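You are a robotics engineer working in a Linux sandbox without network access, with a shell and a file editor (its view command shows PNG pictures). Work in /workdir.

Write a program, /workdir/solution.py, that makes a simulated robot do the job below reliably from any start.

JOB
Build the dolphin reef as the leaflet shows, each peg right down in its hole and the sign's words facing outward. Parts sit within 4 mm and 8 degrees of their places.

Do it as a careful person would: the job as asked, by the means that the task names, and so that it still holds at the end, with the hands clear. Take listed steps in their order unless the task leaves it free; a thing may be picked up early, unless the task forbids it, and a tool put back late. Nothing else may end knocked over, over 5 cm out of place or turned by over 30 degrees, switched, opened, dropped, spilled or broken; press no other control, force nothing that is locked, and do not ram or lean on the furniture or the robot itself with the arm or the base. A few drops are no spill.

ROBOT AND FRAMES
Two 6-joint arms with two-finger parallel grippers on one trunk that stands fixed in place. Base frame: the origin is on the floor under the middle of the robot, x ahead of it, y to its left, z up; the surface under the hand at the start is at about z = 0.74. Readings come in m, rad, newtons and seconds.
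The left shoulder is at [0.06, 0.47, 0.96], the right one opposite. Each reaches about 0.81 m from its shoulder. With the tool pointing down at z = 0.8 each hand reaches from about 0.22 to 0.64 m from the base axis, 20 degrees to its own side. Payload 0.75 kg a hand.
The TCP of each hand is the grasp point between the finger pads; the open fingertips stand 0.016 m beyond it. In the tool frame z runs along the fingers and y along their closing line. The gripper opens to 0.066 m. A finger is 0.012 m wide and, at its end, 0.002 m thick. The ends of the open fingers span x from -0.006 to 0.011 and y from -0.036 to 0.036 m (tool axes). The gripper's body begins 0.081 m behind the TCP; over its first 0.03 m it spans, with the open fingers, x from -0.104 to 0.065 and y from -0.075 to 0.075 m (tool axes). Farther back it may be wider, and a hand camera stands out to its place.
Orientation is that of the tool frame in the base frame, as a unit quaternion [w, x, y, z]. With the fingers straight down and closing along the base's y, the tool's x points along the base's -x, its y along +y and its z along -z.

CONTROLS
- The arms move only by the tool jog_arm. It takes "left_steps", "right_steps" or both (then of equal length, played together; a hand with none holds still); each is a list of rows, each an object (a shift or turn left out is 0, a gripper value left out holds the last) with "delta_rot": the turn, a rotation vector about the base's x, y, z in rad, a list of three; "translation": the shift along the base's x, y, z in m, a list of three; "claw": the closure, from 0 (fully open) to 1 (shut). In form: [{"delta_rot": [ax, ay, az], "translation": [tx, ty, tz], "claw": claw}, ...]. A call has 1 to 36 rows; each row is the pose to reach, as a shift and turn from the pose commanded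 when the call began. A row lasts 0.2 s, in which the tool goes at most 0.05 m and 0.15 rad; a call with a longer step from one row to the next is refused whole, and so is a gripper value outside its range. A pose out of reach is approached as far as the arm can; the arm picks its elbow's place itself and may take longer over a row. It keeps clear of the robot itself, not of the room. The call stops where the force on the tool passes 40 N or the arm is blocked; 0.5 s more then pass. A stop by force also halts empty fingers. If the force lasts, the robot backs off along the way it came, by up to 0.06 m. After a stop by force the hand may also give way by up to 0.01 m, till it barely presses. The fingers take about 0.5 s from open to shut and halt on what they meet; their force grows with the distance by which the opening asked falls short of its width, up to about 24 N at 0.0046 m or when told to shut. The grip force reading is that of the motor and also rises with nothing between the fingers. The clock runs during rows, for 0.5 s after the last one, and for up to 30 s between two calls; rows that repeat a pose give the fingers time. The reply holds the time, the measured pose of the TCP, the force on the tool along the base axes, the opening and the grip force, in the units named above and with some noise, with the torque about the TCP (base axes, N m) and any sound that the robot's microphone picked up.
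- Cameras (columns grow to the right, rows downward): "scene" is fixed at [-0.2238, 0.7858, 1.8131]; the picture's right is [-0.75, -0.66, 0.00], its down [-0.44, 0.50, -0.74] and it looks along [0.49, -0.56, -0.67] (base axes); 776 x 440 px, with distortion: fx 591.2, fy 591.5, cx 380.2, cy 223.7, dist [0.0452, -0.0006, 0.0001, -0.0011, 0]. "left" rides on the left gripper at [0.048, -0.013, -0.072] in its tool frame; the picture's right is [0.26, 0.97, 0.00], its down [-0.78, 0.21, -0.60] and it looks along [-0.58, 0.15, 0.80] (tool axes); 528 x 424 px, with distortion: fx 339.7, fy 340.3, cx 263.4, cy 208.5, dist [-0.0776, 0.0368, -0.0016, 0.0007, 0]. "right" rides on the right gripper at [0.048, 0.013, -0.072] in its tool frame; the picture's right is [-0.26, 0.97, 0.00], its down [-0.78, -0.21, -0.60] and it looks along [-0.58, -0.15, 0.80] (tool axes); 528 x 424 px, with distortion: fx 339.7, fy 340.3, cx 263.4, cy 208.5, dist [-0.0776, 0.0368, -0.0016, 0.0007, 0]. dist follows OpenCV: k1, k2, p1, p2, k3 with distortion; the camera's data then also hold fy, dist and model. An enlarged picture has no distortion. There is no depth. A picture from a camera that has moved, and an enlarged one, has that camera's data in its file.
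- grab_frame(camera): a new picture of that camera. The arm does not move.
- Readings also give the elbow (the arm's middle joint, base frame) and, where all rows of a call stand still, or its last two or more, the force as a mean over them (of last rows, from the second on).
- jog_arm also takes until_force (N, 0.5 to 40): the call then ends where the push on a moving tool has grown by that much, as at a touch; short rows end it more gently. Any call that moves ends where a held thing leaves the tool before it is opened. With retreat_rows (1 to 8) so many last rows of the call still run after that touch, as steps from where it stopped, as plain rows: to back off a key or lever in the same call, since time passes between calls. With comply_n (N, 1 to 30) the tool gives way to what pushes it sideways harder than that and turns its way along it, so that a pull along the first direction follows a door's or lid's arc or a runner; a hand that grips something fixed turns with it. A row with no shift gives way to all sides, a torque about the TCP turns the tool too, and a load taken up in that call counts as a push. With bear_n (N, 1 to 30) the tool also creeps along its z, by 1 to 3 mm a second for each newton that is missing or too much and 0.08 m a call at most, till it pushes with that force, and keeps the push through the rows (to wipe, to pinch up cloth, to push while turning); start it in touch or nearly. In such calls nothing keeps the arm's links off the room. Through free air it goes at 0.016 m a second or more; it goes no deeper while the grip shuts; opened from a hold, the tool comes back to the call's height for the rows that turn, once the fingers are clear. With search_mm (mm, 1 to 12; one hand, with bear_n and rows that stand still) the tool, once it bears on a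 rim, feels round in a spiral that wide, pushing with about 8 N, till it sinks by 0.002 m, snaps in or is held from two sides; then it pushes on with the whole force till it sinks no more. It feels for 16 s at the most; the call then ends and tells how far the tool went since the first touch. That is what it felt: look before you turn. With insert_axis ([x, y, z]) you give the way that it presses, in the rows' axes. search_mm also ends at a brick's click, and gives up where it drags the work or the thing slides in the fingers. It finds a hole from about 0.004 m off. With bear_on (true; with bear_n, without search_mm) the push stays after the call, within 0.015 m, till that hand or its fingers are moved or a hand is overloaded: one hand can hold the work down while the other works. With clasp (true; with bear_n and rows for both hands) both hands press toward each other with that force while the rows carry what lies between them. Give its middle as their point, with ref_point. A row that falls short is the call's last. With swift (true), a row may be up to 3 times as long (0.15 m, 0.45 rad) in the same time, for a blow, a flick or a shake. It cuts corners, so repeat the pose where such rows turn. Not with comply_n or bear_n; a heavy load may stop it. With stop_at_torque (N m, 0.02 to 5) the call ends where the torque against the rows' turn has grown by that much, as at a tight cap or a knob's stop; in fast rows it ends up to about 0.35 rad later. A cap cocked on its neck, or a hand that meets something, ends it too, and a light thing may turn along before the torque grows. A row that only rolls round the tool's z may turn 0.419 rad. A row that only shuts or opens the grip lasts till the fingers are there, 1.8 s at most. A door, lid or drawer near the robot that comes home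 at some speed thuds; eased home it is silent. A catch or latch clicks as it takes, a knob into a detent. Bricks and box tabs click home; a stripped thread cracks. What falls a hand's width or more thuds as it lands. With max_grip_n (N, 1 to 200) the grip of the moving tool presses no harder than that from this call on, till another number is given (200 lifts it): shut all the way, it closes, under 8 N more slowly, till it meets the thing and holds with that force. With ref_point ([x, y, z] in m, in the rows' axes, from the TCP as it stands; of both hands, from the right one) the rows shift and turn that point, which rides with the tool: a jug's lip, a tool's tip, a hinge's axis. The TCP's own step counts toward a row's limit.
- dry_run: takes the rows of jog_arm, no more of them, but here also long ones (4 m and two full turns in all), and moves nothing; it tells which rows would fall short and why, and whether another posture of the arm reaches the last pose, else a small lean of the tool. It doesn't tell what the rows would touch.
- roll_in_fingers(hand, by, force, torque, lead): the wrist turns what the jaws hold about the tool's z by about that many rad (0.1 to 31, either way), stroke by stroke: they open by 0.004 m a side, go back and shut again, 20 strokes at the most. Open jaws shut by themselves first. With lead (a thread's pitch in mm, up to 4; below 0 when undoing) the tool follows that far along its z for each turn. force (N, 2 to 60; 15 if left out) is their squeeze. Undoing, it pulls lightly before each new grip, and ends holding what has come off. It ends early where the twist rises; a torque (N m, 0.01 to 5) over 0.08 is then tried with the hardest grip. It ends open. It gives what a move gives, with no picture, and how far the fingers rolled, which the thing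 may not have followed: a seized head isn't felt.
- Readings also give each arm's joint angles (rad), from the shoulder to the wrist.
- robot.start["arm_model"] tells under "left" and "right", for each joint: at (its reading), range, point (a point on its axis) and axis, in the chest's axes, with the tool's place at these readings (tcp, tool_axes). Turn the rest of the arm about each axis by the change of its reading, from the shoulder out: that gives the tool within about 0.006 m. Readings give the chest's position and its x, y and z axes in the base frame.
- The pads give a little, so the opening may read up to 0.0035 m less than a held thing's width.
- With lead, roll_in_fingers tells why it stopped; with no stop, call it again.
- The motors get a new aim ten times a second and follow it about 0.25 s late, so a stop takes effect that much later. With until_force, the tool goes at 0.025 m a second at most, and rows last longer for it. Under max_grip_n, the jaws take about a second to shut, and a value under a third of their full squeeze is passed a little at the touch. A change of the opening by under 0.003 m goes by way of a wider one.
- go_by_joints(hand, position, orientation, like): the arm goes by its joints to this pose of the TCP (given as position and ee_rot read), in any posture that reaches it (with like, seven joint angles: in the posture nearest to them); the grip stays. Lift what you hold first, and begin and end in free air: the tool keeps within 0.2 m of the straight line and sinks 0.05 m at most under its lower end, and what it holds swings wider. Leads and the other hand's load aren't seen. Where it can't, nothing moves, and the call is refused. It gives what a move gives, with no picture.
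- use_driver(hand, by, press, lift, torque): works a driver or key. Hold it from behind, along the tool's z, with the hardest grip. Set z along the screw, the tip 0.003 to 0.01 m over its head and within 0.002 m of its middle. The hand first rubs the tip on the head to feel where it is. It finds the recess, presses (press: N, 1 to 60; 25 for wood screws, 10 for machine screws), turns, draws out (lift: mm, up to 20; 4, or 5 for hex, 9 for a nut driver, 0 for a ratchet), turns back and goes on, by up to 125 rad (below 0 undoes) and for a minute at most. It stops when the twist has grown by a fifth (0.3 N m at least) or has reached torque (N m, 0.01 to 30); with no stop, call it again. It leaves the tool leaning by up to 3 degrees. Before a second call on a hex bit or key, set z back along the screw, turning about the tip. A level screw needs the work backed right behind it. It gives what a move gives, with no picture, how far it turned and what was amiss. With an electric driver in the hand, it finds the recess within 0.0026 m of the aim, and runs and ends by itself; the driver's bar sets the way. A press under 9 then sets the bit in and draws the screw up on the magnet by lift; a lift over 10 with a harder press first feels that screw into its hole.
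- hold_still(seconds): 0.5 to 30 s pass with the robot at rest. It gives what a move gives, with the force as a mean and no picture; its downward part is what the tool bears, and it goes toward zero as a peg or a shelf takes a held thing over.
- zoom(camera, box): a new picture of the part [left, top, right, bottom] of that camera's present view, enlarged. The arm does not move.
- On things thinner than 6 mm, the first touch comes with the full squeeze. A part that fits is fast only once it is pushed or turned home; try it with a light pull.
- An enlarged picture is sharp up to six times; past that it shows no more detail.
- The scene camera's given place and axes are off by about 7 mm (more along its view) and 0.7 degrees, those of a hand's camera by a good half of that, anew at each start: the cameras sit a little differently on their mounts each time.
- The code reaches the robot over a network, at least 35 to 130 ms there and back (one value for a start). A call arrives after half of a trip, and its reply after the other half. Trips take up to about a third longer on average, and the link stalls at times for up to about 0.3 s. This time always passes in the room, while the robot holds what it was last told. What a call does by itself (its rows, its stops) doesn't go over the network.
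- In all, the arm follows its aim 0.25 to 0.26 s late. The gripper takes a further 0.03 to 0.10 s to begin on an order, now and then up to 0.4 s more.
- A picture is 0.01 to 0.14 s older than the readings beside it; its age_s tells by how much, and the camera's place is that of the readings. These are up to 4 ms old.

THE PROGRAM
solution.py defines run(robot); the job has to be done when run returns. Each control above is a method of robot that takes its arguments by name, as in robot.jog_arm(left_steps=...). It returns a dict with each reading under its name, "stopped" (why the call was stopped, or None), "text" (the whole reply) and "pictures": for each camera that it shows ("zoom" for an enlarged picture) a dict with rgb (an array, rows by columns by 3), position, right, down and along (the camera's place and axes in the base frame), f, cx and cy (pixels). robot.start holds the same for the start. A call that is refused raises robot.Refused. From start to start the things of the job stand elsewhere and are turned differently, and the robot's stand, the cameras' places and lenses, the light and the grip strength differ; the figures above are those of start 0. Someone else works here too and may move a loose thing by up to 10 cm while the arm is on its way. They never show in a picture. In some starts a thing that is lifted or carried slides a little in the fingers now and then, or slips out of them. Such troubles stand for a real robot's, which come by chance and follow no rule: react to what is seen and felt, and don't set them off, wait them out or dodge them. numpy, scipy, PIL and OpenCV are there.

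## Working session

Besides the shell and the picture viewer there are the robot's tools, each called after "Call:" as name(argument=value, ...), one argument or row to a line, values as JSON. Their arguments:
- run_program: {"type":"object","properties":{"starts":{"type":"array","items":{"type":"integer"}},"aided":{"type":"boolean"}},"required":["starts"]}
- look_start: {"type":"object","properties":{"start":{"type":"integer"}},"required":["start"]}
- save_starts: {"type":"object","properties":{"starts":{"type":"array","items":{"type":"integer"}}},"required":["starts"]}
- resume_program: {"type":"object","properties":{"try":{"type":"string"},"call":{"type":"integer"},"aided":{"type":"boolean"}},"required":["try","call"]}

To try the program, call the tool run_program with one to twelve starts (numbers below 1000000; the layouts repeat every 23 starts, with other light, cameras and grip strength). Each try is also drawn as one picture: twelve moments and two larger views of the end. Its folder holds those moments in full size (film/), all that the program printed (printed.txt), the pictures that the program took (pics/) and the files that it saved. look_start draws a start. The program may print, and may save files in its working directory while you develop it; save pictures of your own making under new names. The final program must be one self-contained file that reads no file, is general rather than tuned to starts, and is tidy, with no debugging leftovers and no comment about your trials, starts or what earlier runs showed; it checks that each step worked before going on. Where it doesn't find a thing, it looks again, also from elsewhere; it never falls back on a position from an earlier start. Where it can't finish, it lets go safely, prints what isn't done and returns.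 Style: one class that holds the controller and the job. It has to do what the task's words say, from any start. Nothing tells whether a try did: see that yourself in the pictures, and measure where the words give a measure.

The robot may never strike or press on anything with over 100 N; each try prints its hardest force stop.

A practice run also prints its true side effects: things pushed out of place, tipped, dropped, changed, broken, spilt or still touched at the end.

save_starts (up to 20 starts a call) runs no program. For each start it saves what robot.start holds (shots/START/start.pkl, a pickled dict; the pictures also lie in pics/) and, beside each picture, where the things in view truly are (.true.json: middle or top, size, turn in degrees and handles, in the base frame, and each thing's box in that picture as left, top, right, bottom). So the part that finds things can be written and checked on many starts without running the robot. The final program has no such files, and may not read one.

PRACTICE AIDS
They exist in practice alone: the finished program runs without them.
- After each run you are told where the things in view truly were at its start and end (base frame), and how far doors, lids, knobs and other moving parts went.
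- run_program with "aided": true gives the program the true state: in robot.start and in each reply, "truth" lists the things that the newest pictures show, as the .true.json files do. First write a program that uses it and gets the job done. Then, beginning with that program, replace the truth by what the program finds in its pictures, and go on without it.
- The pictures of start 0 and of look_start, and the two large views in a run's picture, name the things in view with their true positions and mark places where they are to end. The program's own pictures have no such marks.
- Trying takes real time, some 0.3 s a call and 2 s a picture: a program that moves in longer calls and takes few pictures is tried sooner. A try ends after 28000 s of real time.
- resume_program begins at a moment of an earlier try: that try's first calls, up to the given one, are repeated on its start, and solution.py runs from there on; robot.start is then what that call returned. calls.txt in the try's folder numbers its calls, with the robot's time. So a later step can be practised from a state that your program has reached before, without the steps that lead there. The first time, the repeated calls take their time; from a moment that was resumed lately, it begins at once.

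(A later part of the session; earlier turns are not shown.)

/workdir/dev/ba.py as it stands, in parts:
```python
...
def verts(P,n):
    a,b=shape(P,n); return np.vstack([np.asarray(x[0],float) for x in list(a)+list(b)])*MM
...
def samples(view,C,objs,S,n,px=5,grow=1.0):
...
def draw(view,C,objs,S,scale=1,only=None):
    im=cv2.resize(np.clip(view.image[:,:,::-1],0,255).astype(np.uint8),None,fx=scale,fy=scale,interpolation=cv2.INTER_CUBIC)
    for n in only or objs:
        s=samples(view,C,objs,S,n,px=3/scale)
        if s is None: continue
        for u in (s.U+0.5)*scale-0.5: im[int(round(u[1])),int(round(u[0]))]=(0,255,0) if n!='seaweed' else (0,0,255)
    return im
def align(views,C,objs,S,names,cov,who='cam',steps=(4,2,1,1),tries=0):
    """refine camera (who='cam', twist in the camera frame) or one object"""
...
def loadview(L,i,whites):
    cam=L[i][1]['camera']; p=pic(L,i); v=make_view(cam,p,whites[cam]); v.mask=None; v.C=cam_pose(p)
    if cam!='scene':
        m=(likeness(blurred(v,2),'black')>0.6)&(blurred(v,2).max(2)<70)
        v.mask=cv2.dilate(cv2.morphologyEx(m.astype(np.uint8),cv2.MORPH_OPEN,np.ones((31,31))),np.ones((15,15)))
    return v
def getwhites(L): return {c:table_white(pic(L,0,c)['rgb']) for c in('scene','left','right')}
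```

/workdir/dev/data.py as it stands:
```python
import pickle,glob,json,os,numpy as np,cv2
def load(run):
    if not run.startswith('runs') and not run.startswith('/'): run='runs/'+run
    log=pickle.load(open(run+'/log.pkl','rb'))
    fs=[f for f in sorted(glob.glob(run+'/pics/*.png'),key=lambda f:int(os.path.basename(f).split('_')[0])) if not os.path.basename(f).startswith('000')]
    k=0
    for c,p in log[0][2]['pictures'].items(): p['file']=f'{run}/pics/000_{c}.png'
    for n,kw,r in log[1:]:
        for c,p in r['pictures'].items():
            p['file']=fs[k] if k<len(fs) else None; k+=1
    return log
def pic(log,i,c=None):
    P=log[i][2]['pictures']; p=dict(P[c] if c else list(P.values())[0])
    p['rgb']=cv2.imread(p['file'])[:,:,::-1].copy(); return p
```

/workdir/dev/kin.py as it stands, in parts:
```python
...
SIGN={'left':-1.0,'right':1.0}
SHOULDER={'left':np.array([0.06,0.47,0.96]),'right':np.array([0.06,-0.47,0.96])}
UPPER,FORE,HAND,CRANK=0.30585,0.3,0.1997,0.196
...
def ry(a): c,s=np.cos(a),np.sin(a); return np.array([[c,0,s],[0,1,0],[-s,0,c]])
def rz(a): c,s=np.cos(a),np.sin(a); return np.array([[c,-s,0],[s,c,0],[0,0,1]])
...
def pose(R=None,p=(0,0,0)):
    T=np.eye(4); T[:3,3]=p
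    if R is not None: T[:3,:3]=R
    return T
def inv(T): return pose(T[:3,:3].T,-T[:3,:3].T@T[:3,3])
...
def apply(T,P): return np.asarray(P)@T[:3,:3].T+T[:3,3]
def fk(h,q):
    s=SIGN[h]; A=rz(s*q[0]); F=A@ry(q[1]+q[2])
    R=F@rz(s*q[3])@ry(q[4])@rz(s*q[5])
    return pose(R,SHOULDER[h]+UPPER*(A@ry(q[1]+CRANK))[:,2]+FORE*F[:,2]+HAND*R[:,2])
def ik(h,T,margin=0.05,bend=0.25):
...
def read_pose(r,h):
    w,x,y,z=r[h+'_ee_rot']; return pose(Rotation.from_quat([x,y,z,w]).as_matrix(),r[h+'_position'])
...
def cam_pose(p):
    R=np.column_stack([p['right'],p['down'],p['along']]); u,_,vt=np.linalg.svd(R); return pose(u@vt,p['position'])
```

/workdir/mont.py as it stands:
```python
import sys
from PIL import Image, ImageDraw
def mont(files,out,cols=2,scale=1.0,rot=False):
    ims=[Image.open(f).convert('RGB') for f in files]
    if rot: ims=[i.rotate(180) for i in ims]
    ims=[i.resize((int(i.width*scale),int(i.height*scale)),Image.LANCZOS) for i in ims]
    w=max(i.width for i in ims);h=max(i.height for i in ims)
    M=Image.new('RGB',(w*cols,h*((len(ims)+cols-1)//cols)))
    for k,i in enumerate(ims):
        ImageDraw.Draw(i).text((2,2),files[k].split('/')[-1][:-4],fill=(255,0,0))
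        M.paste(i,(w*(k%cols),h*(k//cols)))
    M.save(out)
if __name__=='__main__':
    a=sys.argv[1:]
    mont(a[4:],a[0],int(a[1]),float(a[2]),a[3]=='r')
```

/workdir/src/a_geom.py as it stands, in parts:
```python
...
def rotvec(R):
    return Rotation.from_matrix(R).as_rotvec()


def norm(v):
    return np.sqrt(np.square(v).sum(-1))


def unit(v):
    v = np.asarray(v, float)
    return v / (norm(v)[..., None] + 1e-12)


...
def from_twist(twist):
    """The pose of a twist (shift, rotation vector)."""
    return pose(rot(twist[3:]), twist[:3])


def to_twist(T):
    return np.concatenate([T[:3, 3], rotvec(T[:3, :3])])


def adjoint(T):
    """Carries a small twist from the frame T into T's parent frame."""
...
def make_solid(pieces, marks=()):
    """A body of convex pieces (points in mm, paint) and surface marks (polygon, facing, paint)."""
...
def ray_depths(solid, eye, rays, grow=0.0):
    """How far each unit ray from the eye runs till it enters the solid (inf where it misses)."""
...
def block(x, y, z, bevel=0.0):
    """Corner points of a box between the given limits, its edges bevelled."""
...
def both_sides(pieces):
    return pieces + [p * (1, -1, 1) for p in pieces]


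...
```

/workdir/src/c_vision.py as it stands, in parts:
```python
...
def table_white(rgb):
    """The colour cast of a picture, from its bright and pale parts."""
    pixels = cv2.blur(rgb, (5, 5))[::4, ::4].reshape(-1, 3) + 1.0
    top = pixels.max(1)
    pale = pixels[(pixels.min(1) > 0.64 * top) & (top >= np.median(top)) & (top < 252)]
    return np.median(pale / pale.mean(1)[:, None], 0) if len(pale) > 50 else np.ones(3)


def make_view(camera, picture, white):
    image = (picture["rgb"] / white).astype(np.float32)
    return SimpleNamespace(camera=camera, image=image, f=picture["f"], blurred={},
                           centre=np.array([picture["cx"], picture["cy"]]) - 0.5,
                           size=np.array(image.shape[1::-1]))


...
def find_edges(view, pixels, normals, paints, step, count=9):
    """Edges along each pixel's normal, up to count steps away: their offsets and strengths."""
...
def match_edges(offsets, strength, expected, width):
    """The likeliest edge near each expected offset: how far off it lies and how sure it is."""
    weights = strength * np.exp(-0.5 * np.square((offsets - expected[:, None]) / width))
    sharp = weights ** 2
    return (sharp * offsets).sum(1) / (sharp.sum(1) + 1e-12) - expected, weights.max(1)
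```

```bash
cd /workdir && cat > dev/s4c.py <<'E'
from ba import *
from kin import ik,SIGN,SHOULDER,UPPER,FORE,HAND,CRANK
from scipy.optimize import least_squares
np.set_printoptions(precision=1,suppress=True,linewidth=200)
OUT=pickle.load(open('dev/s4.pkl','rb')); AE=pickle.load(open('dev/armerr.pkl','rb'))
sets={}
for R,(out,objs) in OUT.items():
    O=[o for k,o in enumerate(out) if 'C' in o and (o['tag']=='B' or k%10==0)]
    M=from_twist(np.median([to_twist(inv(o['T'])@o['C0']) for o in O],0))
    sets[R,'right']=(M,[(o['q'],o['C0'],o['C'],o['q']-o['qc']) for o in O])
for R,h,q,C0,C,M,d,qq in AE:
    if qq>0.6: sets.setdefault((R,h),[None,[]])[1].append((q,C0,C,d))
for k in sets:
    if sets[k][0] is None: sets[k][0]=from_twist(np.median([to_twist(o[5]) for o in AE if (o[0],o[1])==k],0))
def frames(h,q):
    s=SIGN[h]; A=rz(s*q[0]); F=A@ry(q[1]+q[2]); G=F@rz(s*q[3]); R=G@ry(q[4])@rz(s*q[5])
    S=SHOULDER[h]; E=S+UPPER*(A@ry(q[1]+CRANK))[:,2]; W=E+FORE*F[:,2]
    return np.array([S,S,E,W,W,W]),np.array([s*UP,A[:,1],A[:,1],s*F[:,2],G[:,1],s*R[:,2]]),pose(R,W+HAND*R[:,2])
def grav(h,q):
    Pn,Ax,T=frames(h,q); ms=[(0.8,(Pn[0]*.3+Pn[2]*.7),2),(0.75,(Pn[2]*.4+Pn[3]*.6),3),(0.75,apply(T,[0.005,0,-0.11]),6)]
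    t=np.zeros(6)
    for m,c,n in ms: t[:n]+=(np.cross(c-Pn[:n],[0,0,-9.8*m])*Ax[:n]).sum(1)
    return t
if __name__=='__main__':
  for k,(M,D) in sets.items():
    h=k[1]; Q=[min(ik(h,d[1]@inv(M),-1,0),key=lambda q:abs(q-d[0]).max()) for d in D]; G=[grav(h,q) for q in Q]
    print(k,len(D),'q-ik',np.std([q-d[0] for q,d in zip(Q,D)],0)*1000)
    for name,sig in (('off',[.04]*6+[.004]*3+[.008]*3+[0]*18),('grav',[.04]*6+[.004]*3+[.008]*3+[0,.01,.01,.03,.03,.03]+[0]*12),('+lash',[.04]*6+[.004]*3+[.008]*3+[0,.01,.01,.03,.03,.03]+[0,0,0,.01,.01,.01]+[0]*6),('+base',[.04]*6+[.004]*3+[.008]*3+[0,.01,.01,.03,.03,.03]+[0,0,0,.01,.01,.01]+[.003]*3+[.005]*3)):
        sig=np.array(sig)
        def err(x):
            p=x*sig; return np.array([to_twist(inv(from_twist(p[24:30])@fk(h,q+p[:6]+p[12:18]*g+p[18:24]*np.tanh(g/0.02))@M@from_twist(p[6:12])@inv(M))@d[2]@inv(M)) for q,g,d in zip(Q,G,D)])
        r=least_squares(lambda x:np.concatenate([(err(x)/([.0005]*3+[.002]*3)).ravel(),x]),np.zeros(30),loss='soft_l1',f_scale=2)
        print('  ',name,np.median(abs(err(r.x)),0)*1480,(r.x*sig*1000)[sig>0].round().astype(int))
E
OMP_NUM_THREADS=1 python3 dev/s4c.py
```

```text
('008_start3', 'right') 23 q-ik [0.6 1.3 1.9 1.9 0.9 1.5]
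   off [0.6 0.9 0.7 1.9 3.2 1.6] [ -2 -10  16  33 -44 -59   0   1   2  -8  -1  -3]
   grav [0.5 0.5 0.7 2.  3.1 1.2] [ -3 -26  -2  33 -44 -59   0   0   3  -7  -1  -3   2   6  10   4 -13]
   +lash [0.6 0.5 0.7 1.8 3.1 1.1] [ -3 -27  -2  33 -41 -59   0   0   3  -7  -1  -3   2   6  14   4   0  -1  -2  -1]
   +base [0.3 0.4 0.5 1.7 3.  1. ] [ -1  -7  -4  31 -34 -60   0   0   3  -8  -1  -3   1   0   7   5   0   0  -2  -1  -3   1   2   3   1  -4]
('008_start12', 'right') 23 q-ik [1.1 1.3 2.5 3.4 1.7 3.8]
   off [0.5 0.5 0.5 3.1 3.  2. ] [-12  11 -19  20  28 -50  -1   1   7   9   4   1]
   grav [0.4 0.5 0.4 2.8 2.3 2. ] [-12  14  -8  20  28 -50  -1   2   7   9   4   1   0  -3  -2   2  -7]
   +lash [0.4 0.5 0.4 2.8 2.3 1.9] [-12  14  -8  20  26 -50  -1   2   7   9   4   1   0  -3  -2   2   0   0   1  -1]
   +base [0.4 0.4 0.4 2.8 2.1 1.6] [ -8   6  -5  17  23 -46  -1   1   8   9   4   1   0  -2   0   3  -1   0   1   0   0   1   1   1   2   0]
('004_start1', 'right') 4 q-ik [1.6 1.1 2.5 2.7 2.6 4.2]
   off [0.2 0.7 0.5 4.1 1.  7.2] [ 12 -14  21  -8 -37  77   0  -2   3  -3   2   4]
   grav [0.2 0.8 0.5 3.4 1.6 4.3] [ 13  -8  31  -8 -36  79   0  -3   4  -2   1   3  -1  -2  14  -8  20]
   +lash [0.1 0.7 0.5 2.7 1.  3.9] [ 13  -6  23 -10 -34  81   0  -2   3  -1   2   4  -1   0   8 -19   1  -1  -2   8]
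   +base [0.2 0.1 0.1 0.2 0.7 0.5] [  8  -7   2  -8 -25  75   1  -3   4  -2   3   5   0   1  10  -7   0  -1  -1   2  -1   1  -2   1  -2  -1]
('006_start4', 'left') 10 q-ik [ 2.   6.4 12.   1.8  5.   2.6]
   off [1.  1.5 1.9 2.5 2.8 1.7] [-29 -15   9  91  -3 -21  -1  -3   2   5   2   2]
   grav [0.6 1.2 1.  2.8 3.  1.8] [-29 -24  14  92  -3 -21  -1  -3   3   5   2   3   1  -2  -1  -1  23]
   +lash [0.8 1.3 1.  2.6 3.3 2.1] [-29 -23  16  92  -3 -21  -1  -3   3   6   2   3   1  -2   0  -5  -3  -1   1   4]
   +base [0.3 0.2 0.4 0.8 0.6 0.7] [-24 -11  -2  88  -1 -20   0  -2   3   7   5   4   0   0  -4  -1   1   0   0   0  -5  -3   2  -6   5   5]
('006_start4', 'right') 9 q-ik [1.2 3.4 6.2 2.6 3.3 3.6]
   off [0.7 1.  0.3 2.8 5.5 1.7] [ -9   1  -1   6  25 -31  -3  -2   0  -4   1   0]
   grav [0.8 0.7 0.1 3.5 3.9 2.2] [-10   2  -9   4  24 -30  -3  -1   0  -4   1   0   0   3 -14  -3   4]
   +lash [0.9 0.9 0.2 3.2 3.  1.2] [-10   2 -12   6  24 -31  -3  -1   0  -4   1   0   0   4 -23 -10  -1   4   1   0]
   +base [0.5 0.2 0.2 1.  1.9 1. ] [ -3   1 -12   6  24 -23  -3  -1   0  -3  -1  -1   0   4  -6 -11  -1   0   1   0   2  -3  -1   0   1   2]
('006_start7', 'left') 14 q-ik [1.6 1.8 2.2 1.3 1.5 1.3]
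   off [1.1 1.1 1.1 2.6 3.7 2.9] [ -8  -5   1  27 -11  63  -2  -1   4  -6   4   1]
   grav [0.9 1.  0.6 3.5 3.1 2.4] [ -8 -11  -4  28 -13  62  -2  -1   4  -6   4   1   1   2   4  -5  13]
   +lash [1.  1.2 0.6 3.2 3.1 1.8] [ -8 -11  -5  28 -14  62  -2  -1   4  -6   4   1   1   3   6 -12   4  -1   2   1]
   +base [0.3 0.2 0.2 0.6 0.9 0.6] [-9  4 -7 28 -9 62 -2 -1  3 -6  3  0  0 -1 -2 -3  1  0  1  1  0  0  0 -1 -3  0]
('006_start7', 'right') 9 q-ik [0.6 1.5 3.5 0.6 1.9 1.6]
   off [0.4 0.4 0.7 0.8 2.  2.1] [ -6   6  -8 -10  23  42  -2   1  -5  -2  -1   2]
   grav [0.5 0.5 0.6 1.4 2.1 1.5] [ -6   8 -12 -10  23  41  -2   1  -5  -2  -1   2   0   1  -8   4  -6]
   +lash [0.5 0.5 0.6 1.  2.3 1.2] [ -6   8 -11 -10  24  41  -2   1  -5  -2  -1   2   0   1  -8   1   0   0   1  -1]
   +base [0.2 0.1 0.3 0.9 0.8 0.5] [-3 -3  1 -7 21 45 -1  0 -4 -3 -2  1  0  0  1  2  0  0  0  1  3 -3 -1 -2  0  3]
('006_start8', 'left') 8 q-ik [1.7 3.3 6.9 2.  3.6 2.1]
   off [0.5 0.9 0.7 1.2 5.1 3.3] [-13  -7   6  30   2  22   1  -1  -4  -5   1  -1]
   grav [0.6 0.7 0.5 1.9 4.5 4.7] [-13  -9   0  30  -1  22   1  -1  -4  -5   1  -1   0   3   4  -3   0]
   +lash [0.6 0.6 0.5 2.1 4.3 4.5] [-13  -9  -1  30  -1  22   1  -1  -4  -5   1  -1   0   3   7  -3   6  -1   0  -1]
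   +base [0.2 0.2 0.1 0.4 0.4 0.6] [-6 -8  2 29  3 27  0 -1 -4 -4  2  0  0 -1  0  5 -1  0  0  0  0  1  1 -3  1  1]
('006_start8', 'right') 1 q-ik [0. 0. 0. 0. 0. 0.]
   off [0.  0.  0.  0.1 0.2 0.1] [ 19  -1  -8 -62   4 -36  -1   0   1   2   1  -1]
   grav [0.  0.  0.  0.  0.2 0.1] [ 19   0  -6 -60   5 -35  -1   0   1   2   1  -1   0  -1   9   1   0]
   +lash [0.  0.  0.  0.  0.2 0.1] [ 19   0  -6 -57   5 -34  -1   0   1   2   1  -1   0  -1   8   1   0   3   0   0]
   +base [0.  0.  0.  0.  0.1 0.1] [ 18   0  -4 -56   4 -37   0   0   0   1   1  -1   0  -1   8   0   0   3   0   0   0   0   0  -1   0   0]
```

```bash
cd /workdir && cat > dev/s4d.py <<'E'
from ba import *
R='008_start3'; L=load(R); idx,_=pickle.load(open(f'runs/{R}/idx.pkl','rb'))
for tag in ('C','CL','D'):
    print(tag,' '.join(L[i+1][2]['pictures']['zoom']['file'] for t,i,q in idx if t==tag))
print([(q,L[i][2]['right_opening'],L[i][2]['right_finger_force']) for t,i,q in idx if t=='C'],[(q,L[i][2]['left_opening'],L[i][2]['left_finger_force']) for t,i,q in idx if t=='CL'],file=sys.stderr)
E
python3 dev/s4d.py > tmp/l.txt; python3 mont.py tmp/m.png 3 1 n $(grep '^C ' tmp/l.txt | cut -d' ' -f2-); python3 mont.py tmp/m2.png 4 0.9 n $(grep '^D ' tmp/l.txt | cut -d' ' -f2-13)
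```

```text
[(0, 0.0661, 0.1), (0.25, 0.0501, 0.0), (0.5, 0.033, 0.1), (0.73, 0.0179, 0.1), (0.82, 0.012, 0.2), (1, 0.0, 17.2)] [(0, 0.0661, 0.0), (0.25, 0.0501, 0.1), (0.5, 0.033, 0.1), (0.73, 0.0179, 0.0), (0.82, 0.012, 0.0), (1, 0.0, 17.5), (0, 0.0655, 0.1)]
```

View /workdir/tmp/m.png

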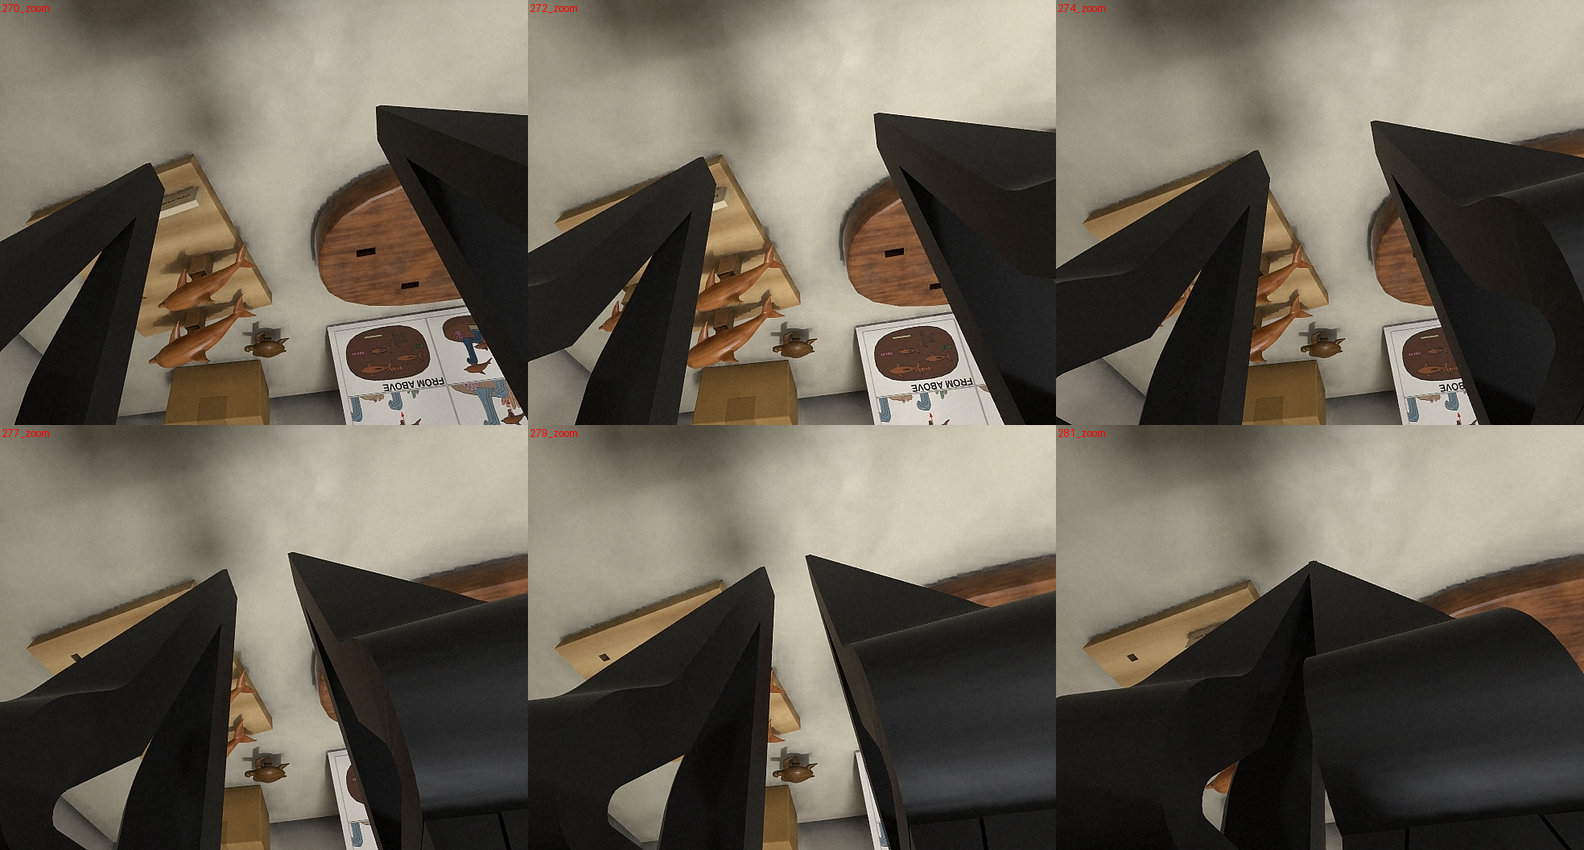

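View /workdir/tmp/m2.png

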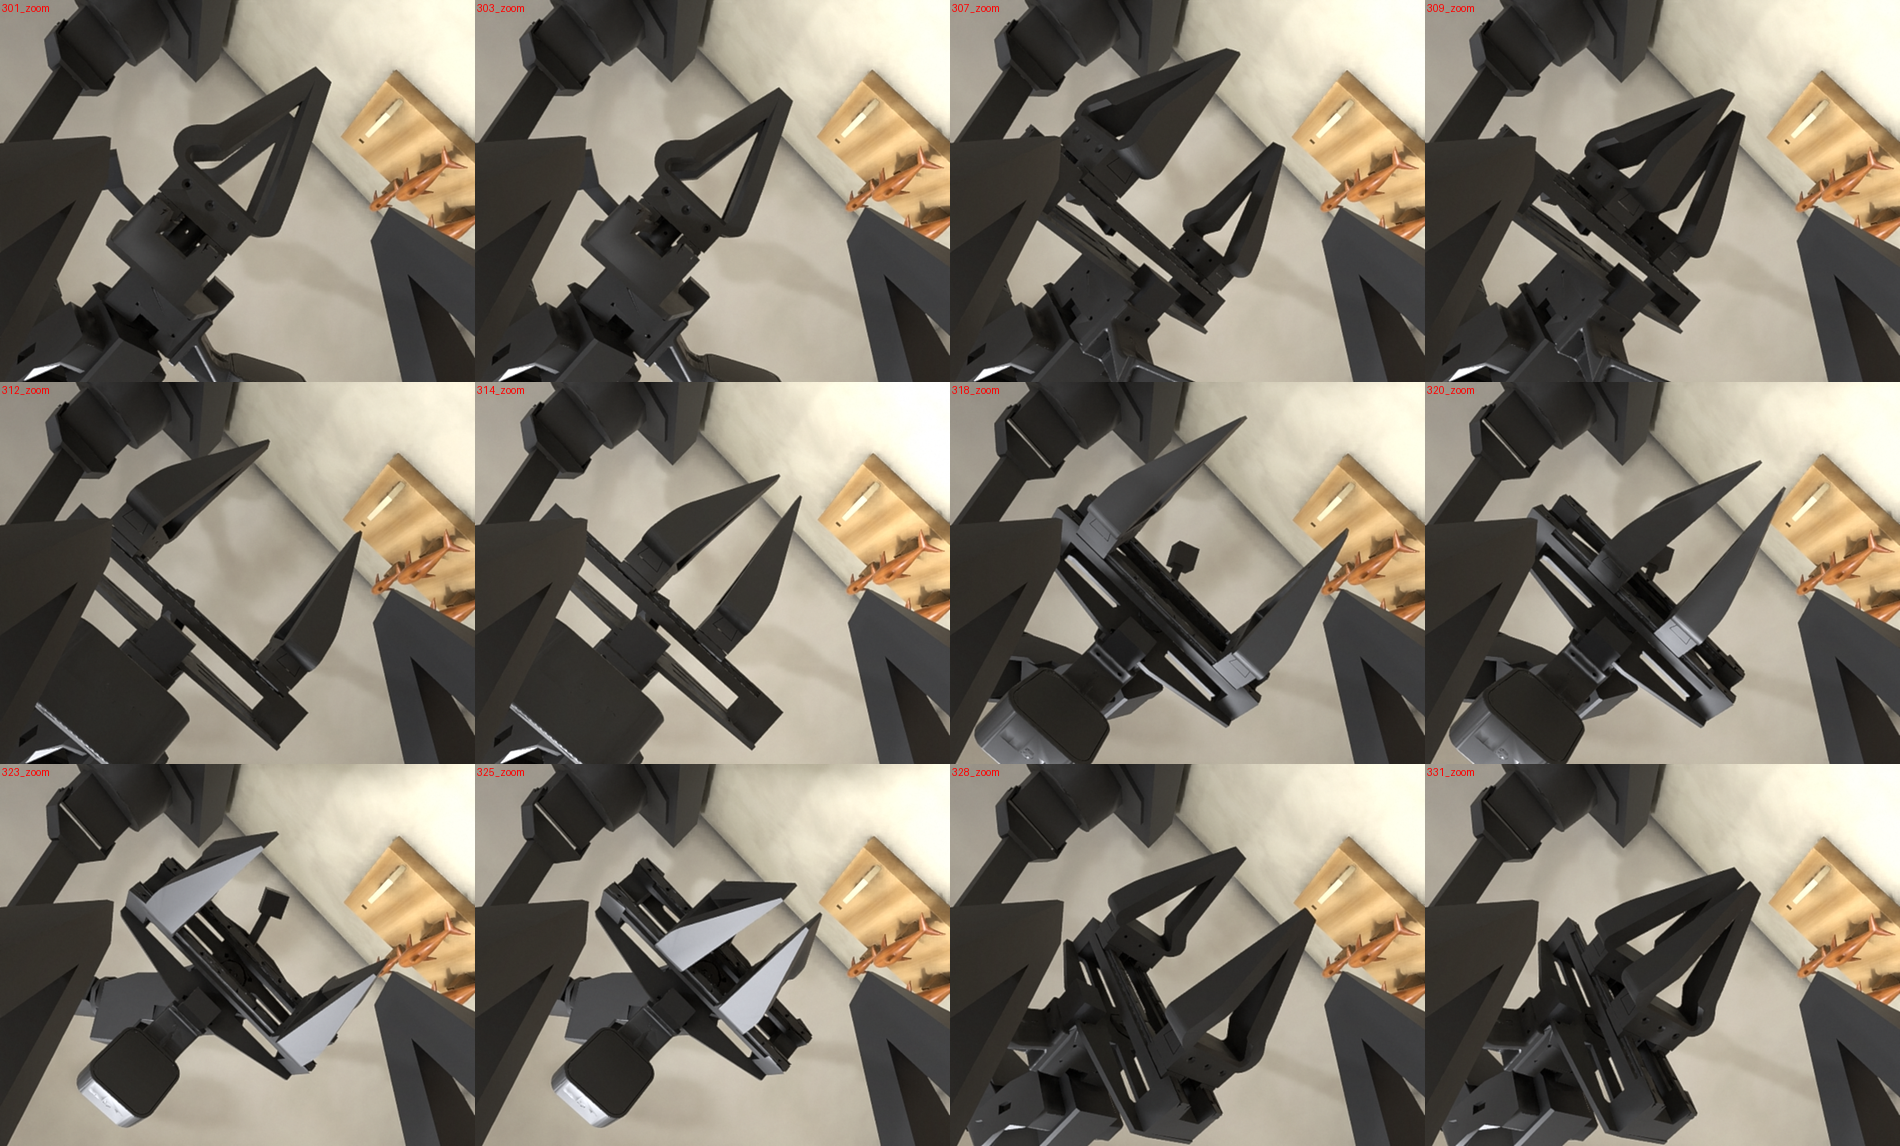

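```bash
cd /workdir && cat > dev/fing.py <<'E'
from ba import *
np.set_printoptions(precision=2,suppress=True,linewidth=200)
def fverts(p,o):
    # p: tip z, then 3 sections (x0,x1,y0,y1 at x0, y1 at x1)
    out=[]
    for s in (1,-1):
        R=[np.array([(a,s*(c+o),z),(b,s*(c+o),z),(a,s*(d+o),z),(b,s*(e+o),z)]) for z,(a,b,c,d,e) in zip((p[0],-15,-45),p[1:].reshape(3,5))]
        out+=[np.vstack(R[:2]),np.vstack(R[1:])]
    return out
def fsolid(p,o): return make_solid([(x,'black') for x in fverts(p,o)])
def rest(o):
    P=both_sides([block((-32,32),(o+4,o+28),(-78,-47),5)])+[block((-24,24),(-75,75),(-105,-78))]
    return make_solid([(x,'black') for x in P])
p0=np.array([16,-1.8,8.6,0,1.8,1.8,-13,16,2,11,11,-24,24,4,20,20.])
def undist(p):
    K=np.array([[p['f'],0,p['cx']-.5],[0,p['fy'],p['cy']-.5],[0,0,1]]); K2=K.copy(); K2[1,1]=p['f']
    return dict(p,rgb=cv2.undistort(p['rgb'],K,np.array(p['dist']),None,K2))
if __name__=='__main__':
    G=[]; MS={'left':[],'right':[]}
    for s in range(26):
        st=pickle.load(open(f'shots/{s}/start.pkl','rb'))
        for h in MS:
            p=undist(st['pictures'][h]); v=make_view(h,p,table_white(p['rgb'])); v.mask=None; MS[h].append(to_twist(inv(read_pose(st,h))@cam_pose(p)))
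            G.append(dict(h=h,vs=[(v,33.0)],own=1))
    M={h:from_twist(np.mean(MS[h],0)) for h in MS}
    for h in MS: print(h,np.mean(MS[h],0).round(5).tolist(),np.std(MS[h],0)*1000)
    for R in ['008_start3','008_start12']:
        L=load(R); W=getwhites(L); idx,_=pickle.load(open(f'runs/{R}/idx.pkl','rb'))
        def lv(i,h):
            v=loadview(L,i+1,W); v.mask=None; return v,L[i][2][h+'_opening']*500
        for tag,h in (('C','right'),('CL','left')): G.append(dict(h=h,own=1,vs=[lv(i,h) for t,i,c in idx if t==tag and c<1]))
        for t,i,c in idx:
            if t=='D':
                v,o=lv(i,'right'); G.append(dict(own=0,R=R,vs=[(v,o)],C0=inv(read_pose(L[i][2],'right'))@v.C))
                uv=np.stack(np.meshgrid(np.arange(0,528,4),np.arange(0,424,4)),-1).reshape(-1,2); rays=unit(np.column_stack([(uv-v.centre)/v.f,np.ones(len(uv))]))@M['left'][:3,:3].T
                v.mask=cv2.resize(np.isfinite(ray_depths(fsolid(p0,33),M['left'][:3,3],rays,0.005)).reshape(106,132).astype(np.uint8),(528,424))
    p=p0.copy()
    for g in G:
        if g['own']: g['C0']=M[g['h']]
        v,o=g['vs'][0]; S={'f':fsolid(p,o),'r':rest(o)}; O={'f':np.eye(4),'r':np.eye(4)}
        if g['own']: g['C'],g['q']=align([v],g['C0'],O,S,['f'],np.diag([.003]*3+[.008]*3)**2,tries=6,steps=(2,3,2,1))
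        else:
            X,g['q']=align([v],g['C0'],O,S,['f'],np.diag([.012]*3+[.06]*3)**2,who='f',tries=60,steps=(3,3,2,1)); g['C']=inv(X)@g['C0']
    for step,width in ((2,3),(2,2),(2,2),(1,3),(1,2),(1,2),(1,1.5),(1,1.5),(1,1)):
        n=len(p)+6*len(G); H=np.zeros((n,n)); b=np.zeros(n); RS=[[],[]]
        for k,g in enumerate(G):
            cols=np.r_[:len(p),len(p)+6*k:len(p)+6*k+6]
            for v,o in g['vs']:
                so=fsolid(p,o); s=samples(v,g['C'],O,{'f':so,'r':rest(o)},'f',4)
                if s is None: g['q']=0; continue
                dV=np.array([(np.vstack(fverts(p+e,o))*MM-so.verts) for e in np.eye(len(p))]).transpose(1,2,0)
                A,B=so.start[s.E],so.end[s.E]; t=(norm(s.X-so.verts[A])/norm(so.verts[B]-so.verts[A]))[:,None,None]
                J=np.hstack([np.einsum('ij,ijk->ik',s.J[:,:3],dV[A]*(1-t)+dV[B]*t),-s.J@adjoint(inv(s.T))])
                r,w=match_edges(*find_edges(v,s.U,s.n2,s.paint,step),np.zeros(len(J)),width*step); g['q']=w.mean(); RS[g['own']].append(np.column_stack([r,w])); w=w**2/2*(g['q']>0.25)
                if g['own']: w*=s.X[:,2]>-0.03
                H[np.ix_(cols,cols)]+=J.T@(J*w[:,None]); b[cols]+=J.T@(w*r)
            c=cols[-6:]; w=1/np.array([.003]*3+[.006]*3 if g['own'] else [.03]*3+[.1]*3)**2; H[c,c]+=w; b[c]+=w*to_twist(inv(g['C'])@g['C0'])
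        c=np.arange(len(p)); H[c,c]+=1
        for c,val in ((0,16),(3,0)): H[c,c]+=100; b[c]+=100*(val-p[c])
        x=np.linalg.solve(H,b); p=p+x[:len(p)]
        for k,g in enumerate(G): g['C']=g['C']@from_twist(x[len(p)+6*k:][:6])
        print(p,[(lambda s:(np.sqrt((s[:,0]**2*s[:,1]).sum()/s[:,1].sum()).round(2),s[:,1].mean().round(2)))(np.vstack(a)) for a in RS])
    for h in M:
        E=np.array([to_twist(inv(g['C0'])@g['C']) for g in G if g['own'] and g['h']==h])*1000; print(h,E.mean(0),E.std(0))
    print(np.array([g['q'] for g in G]))
    pickle.dump((p,[(g['C'],g['vs'][0][0].image.clip(0,255).astype(np.uint8),g['vs'][0][0].f,g['vs'][0][0].centre,g['vs'][0][1],g['q']) for g in G if not g['own']]),open('dev/fing.pkl','wb'))
    ims=[draw(v,g['C'],O,{'f':fsolid(p,o),'r':rest(o)}) for g in G[52:53]+G[54:66:2] for v,o in g['vs']][:12]
    ims+=[ims[0]*0]*(12-len(ims)); cv2.imwrite('tmp/m.png',np.vstack([np.hstack(ims[k:k+4]) for k in (0,4,8)]))
E
OMP_NUM_THREADS=1 python3 dev/fing.py
```

```text
left [0.04868, -0.01291, -0.07095, -0.54393, -0.41766, 1.26422] [0.61 0.67 0.37 1.22 1.19 1.04]
right [0.04849, 0.01324, -0.07212, -0.44774, -0.58207, 1.75932] [0.92 0.78 0.28 1.41 1.52 0.96]
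[ 15.92  -0.8    8.99  -0.02   2.45   2.14 -11.76  15.81   2.94  13.82  13.75 -22.23  22.35   5.73  25.25  25.83] [(np.float64(2.44), np.float64(0.48)), (np.float64(2.52), np.float64(0.66))]
[ 15.73  -0.62   9.29   0.05   1.89   1.9  -11.49  15.67   3.    15.72  14.83 -22.31  21.87   6.01  27.1   27.63] [(np.float64(1.84), np.float64(0.53)), (np.float64(0.6), np.float64(0.75))]
[ 15.8   -0.58   9.35   0.04   2.04   1.84 -11.61  15.6    3.08  16.22  15.27 -22.48  21.86   6.09  27.54  27.87] [(np.float64(1.06), np.float64(0.57)), (np.float64(0.43), np.float64(0.76))]
[ 15.9   -0.56   9.41   0.01   1.94   1.74 -11.66  15.61   3.08  16.27  15.38 -22.64  21.9    6.14  27.59  27.91] [(np.float64(0.63), np.float64(0.57)), (np.float64(0.25), np.float64(0.65))]
[ 15.94  -0.54   9.44  -0.01   1.93   1.73 -11.69  15.6    3.08  16.12  15.47 -22.66  21.89   6.14  27.52  28.03] [(np.float64(0.47), np.float64(0.56)), (np.float64(0.23), np.float64(0.65))]
[ 15.94  -0.53   9.44  -0.02   1.91   1.74 -11.7   15.59   3.08  16.05  15.5  -22.66  21.89   6.14  27.53  28.06] [(np.float64(0.45), np.float64(0.56)), (np.float64(0.22), np.float64(0.64))]
[ 15.94  -0.53   9.45  -0.02   1.77   1.74 -11.69  15.59   3.08  15.9   15.52 -22.65  21.86   6.15  27.52  28.13] [(np.float64(0.38), np.float64(0.55)), (np.float64(0.21), np.float64(0.64))]
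[ 15.93  -0.52   9.45  -0.02   1.63   1.73 -11.7   15.59   3.08  15.74  15.52 -22.64  21.85   6.15  27.51  28.15] [(np.float64(0.38), np.float64(0.55)), (np.float64(0.21), np.float64(0.64))]
[ 15.94  -0.52   9.46  -0.02   1.47   1.73 -11.7   15.59   3.08  15.58  15.55 -22.61  21.8    6.14  27.57  28.31] [(np.float64(0.29), np.float64(0.54)), (np.float64(0.19), np.float64(0.64))]
left [0.24 0.44 0.92 0.26 1.48 0.53] [1.87 2.28 4.   2.22 3.06 3.43]
right [-0.31 -0.11 -1.07 -0.7  -2.2   1.35] [1.91 2.46 4.49 2.9  2.28 4.02]
[0.58 0.62 0.65 0.7  0.72 0.63 0.7  0.65 0.61 0.61 0.66 0.68 0.76 0.62 0.72 0.69 0.71 0.7  0.71 0.68 0.66 0.72 0.6  0.7  0.56 0.69 0.57 0.31 0.63 0.56 0.52 0.62 0.57 0.63 0.63 0.65 0.83 0.45 0.61
 0.56 0.73 0.38 0.57 0.35 0.43 0.49 0.56 0.7  0.62 0.7  0.58 0.57 0.72 0.66 0.79 0.8  0.78 0.71 0.7  0.72 0.32 0.56 0.   0.04 0.64 0.55 0.81 0.82 0.61 0.6  0.62 0.52 0.76 0.77 0.66 0.63 0.73 0.7
 0.7  0.4  0.65 0.65 0.36 0.61 0.03 0.02 0.59 0.46 0.69 0.7  0.77 0.75 0.6  0.44 0.69 0.71]
```

View /workdir/tmp/m.png

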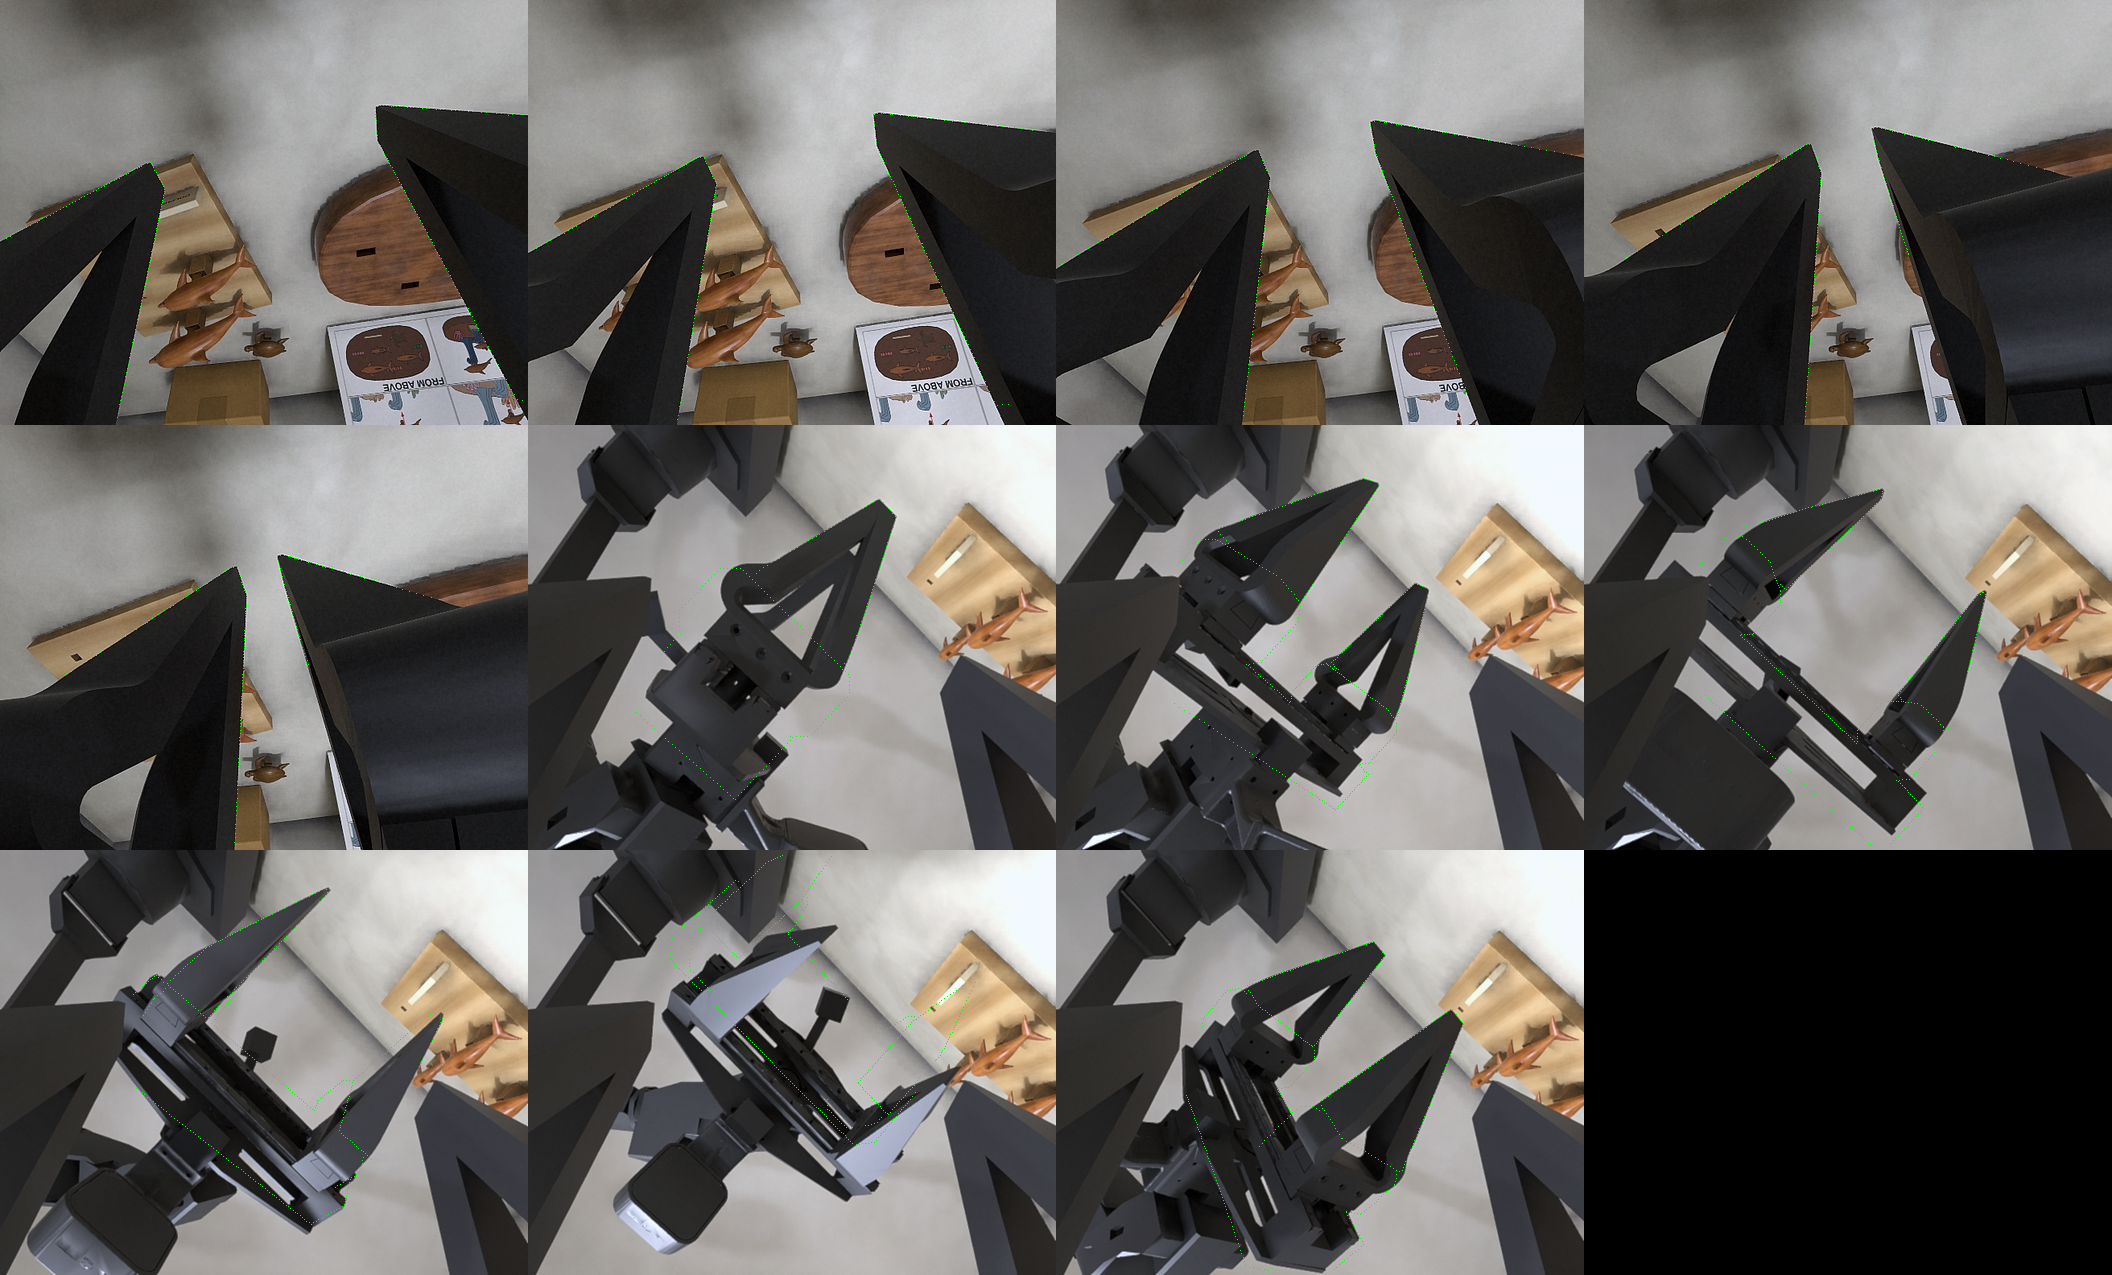

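```bash
cd /workdir && cat > dev/s4e.py <<'E'
from s4c import *
np.set_printoptions(precision=2,suppress=True,linewidth=200)
M=from_twist([0.0483,0.013,-0.0716,-0.4477,-0.5821,1.7593])
for R,(out,objs) in OUT.items():
    A=[o for o in out if o['tag']=='A' and 'C' in o]
    for name,f in (('cam',lambda o:o['C0']@inv(M)),('tool',lambda o:o['T']),('q',lambda o:fk('right',o['q']))):
        E=np.array([to_twist(inv(f(o))@o['C']@inv(M)) for o in A])*1000; print(R,name,E.std(0))
    for tag in 'AB':
        A=[o for o in out if o['tag']==tag and 'C' in o]
        E=np.array([np.r_[(o['C0']@inv(M))[:3,3]-o['T'][:3,3],rotvec((o['C0']@inv(M))[:3,:3]@o['T'][:3,:3].T)] for o in A])*1000; print(tag,'cam-tool world',E.mean(0),E.std(0))
        E=np.array([np.r_[fk('right',o['q'])[:3,3]-o['T'][:3,3],rotvec(fk('right',o['q'])[:3,:3]@o['T'][:3,:3].T)] for o in A])*1000; print(tag,'fk-tool world',E.mean(0),E.std(0))
        E=np.array([to_twist(inv(o['T'])@o['C0']) for o in A])*1000; print(tag,'mount',E.mean(0),E.std(0))
L=load('008_start3'); print(L[20][2]['pictures'] or L[21][2]['pictures'] or L[22][2]['pictures'])
print(np.array([l[2]['chest position'] for l in L if 'chest position' in l[2]]).std(0)*1000)
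E
OMP_NUM_THREADS=1 python3 dev/s4e.py
```

```text
008_start3 cam [0.15 0.22 0.16 0.96 0.78 0.61]
008_start3 tool [0.13 0.2  0.18 1.35 1.15 1.  ]
008_start3 q [0.43 0.39 0.33 1.35 1.02 1.13]
A cam-tool world [-0.62 -0.92  0.47 -0.8   0.97  0.05] [0.17 0.13 0.17 0.84 0.84 0.95]
A fk-tool world [ 0.03 -0.09 -0.07 -0.7  -0.31  0.79] [0.38 0.4  0.38 1.05 1.21 1.45]
A mount [  48.84   13.59  -72.48 -447.5  -580.92 1760.12] [0.17 0.19 0.16 1.   1.14 0.8 ]
B cam-tool world [-1.08 -0.92  0.51 -1.15  0.47 -0.02] [0.27 0.25 0.19 0.73 0.87 0.84]
B fk-tool world [-0.12  0.06 -0.    0.06  0.02  1.02] [0.3  0.36 0.51 1.34 1.28 1.24]
B mount [  48.51   12.66  -72.66 -447.78 -582.32 1759.02] [0.64 0.71 0.22 1.5  1.3  0.75]
008_start12 cam [0.15 0.13 0.17 0.48 0.49 0.39]
008_start12 tool [0.19 0.13 0.13 1.03 0.87 0.81]
008_start12 q [0.37 0.27 0.38 0.97 0.87 0.99]
A cam-tool world [-0.34  0.41  0.62  1.31 -0.47 -0.22] [0.17 0.16 0.16 0.81 0.79 0.8 ]
A fk-tool world [-0.12  0.07 -0.11 -0.54 -0.03  1.31] [0.31 0.31 0.38 1.11 1.16 1.21]
A mount [  47.75   13.39  -71.88 -448.55 -583.45 1758.9 ] [0.16 0.18 0.18 0.85 1.09 0.73]
B cam-tool world [-0.71  0.52  0.63  0.31 -0.68 -0.23] [0.32 0.17 0.18 0.83 0.79 1.24]
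B fk-tool world [-0.05  0.03  0.09 -0.48  0.12  0.91] [0.27 0.24 0.29 0.99 1.08 1.42]
B mount [  48.37   13.04  -72.21 -448.27 -582.69 1759.32] [0.7  0.67 0.21 1.32 0.89 1.01]
{'zoom': {'position': array([ 0.51, -0.16,  0.92]), 'right': array([-0.97,  0.22,  0.13]), 'down': array([0.21, 0.41, 0.89]), 'along': array([ 0.14,  0.89, -0.44]), 'f': 325.0, 'cx': 263.8, 'cy': 207.8, 'age_s': 0.048, 'file': 'runs/008_start3/pics/024_zoom.png'}}
[0. 0. 0.]
```

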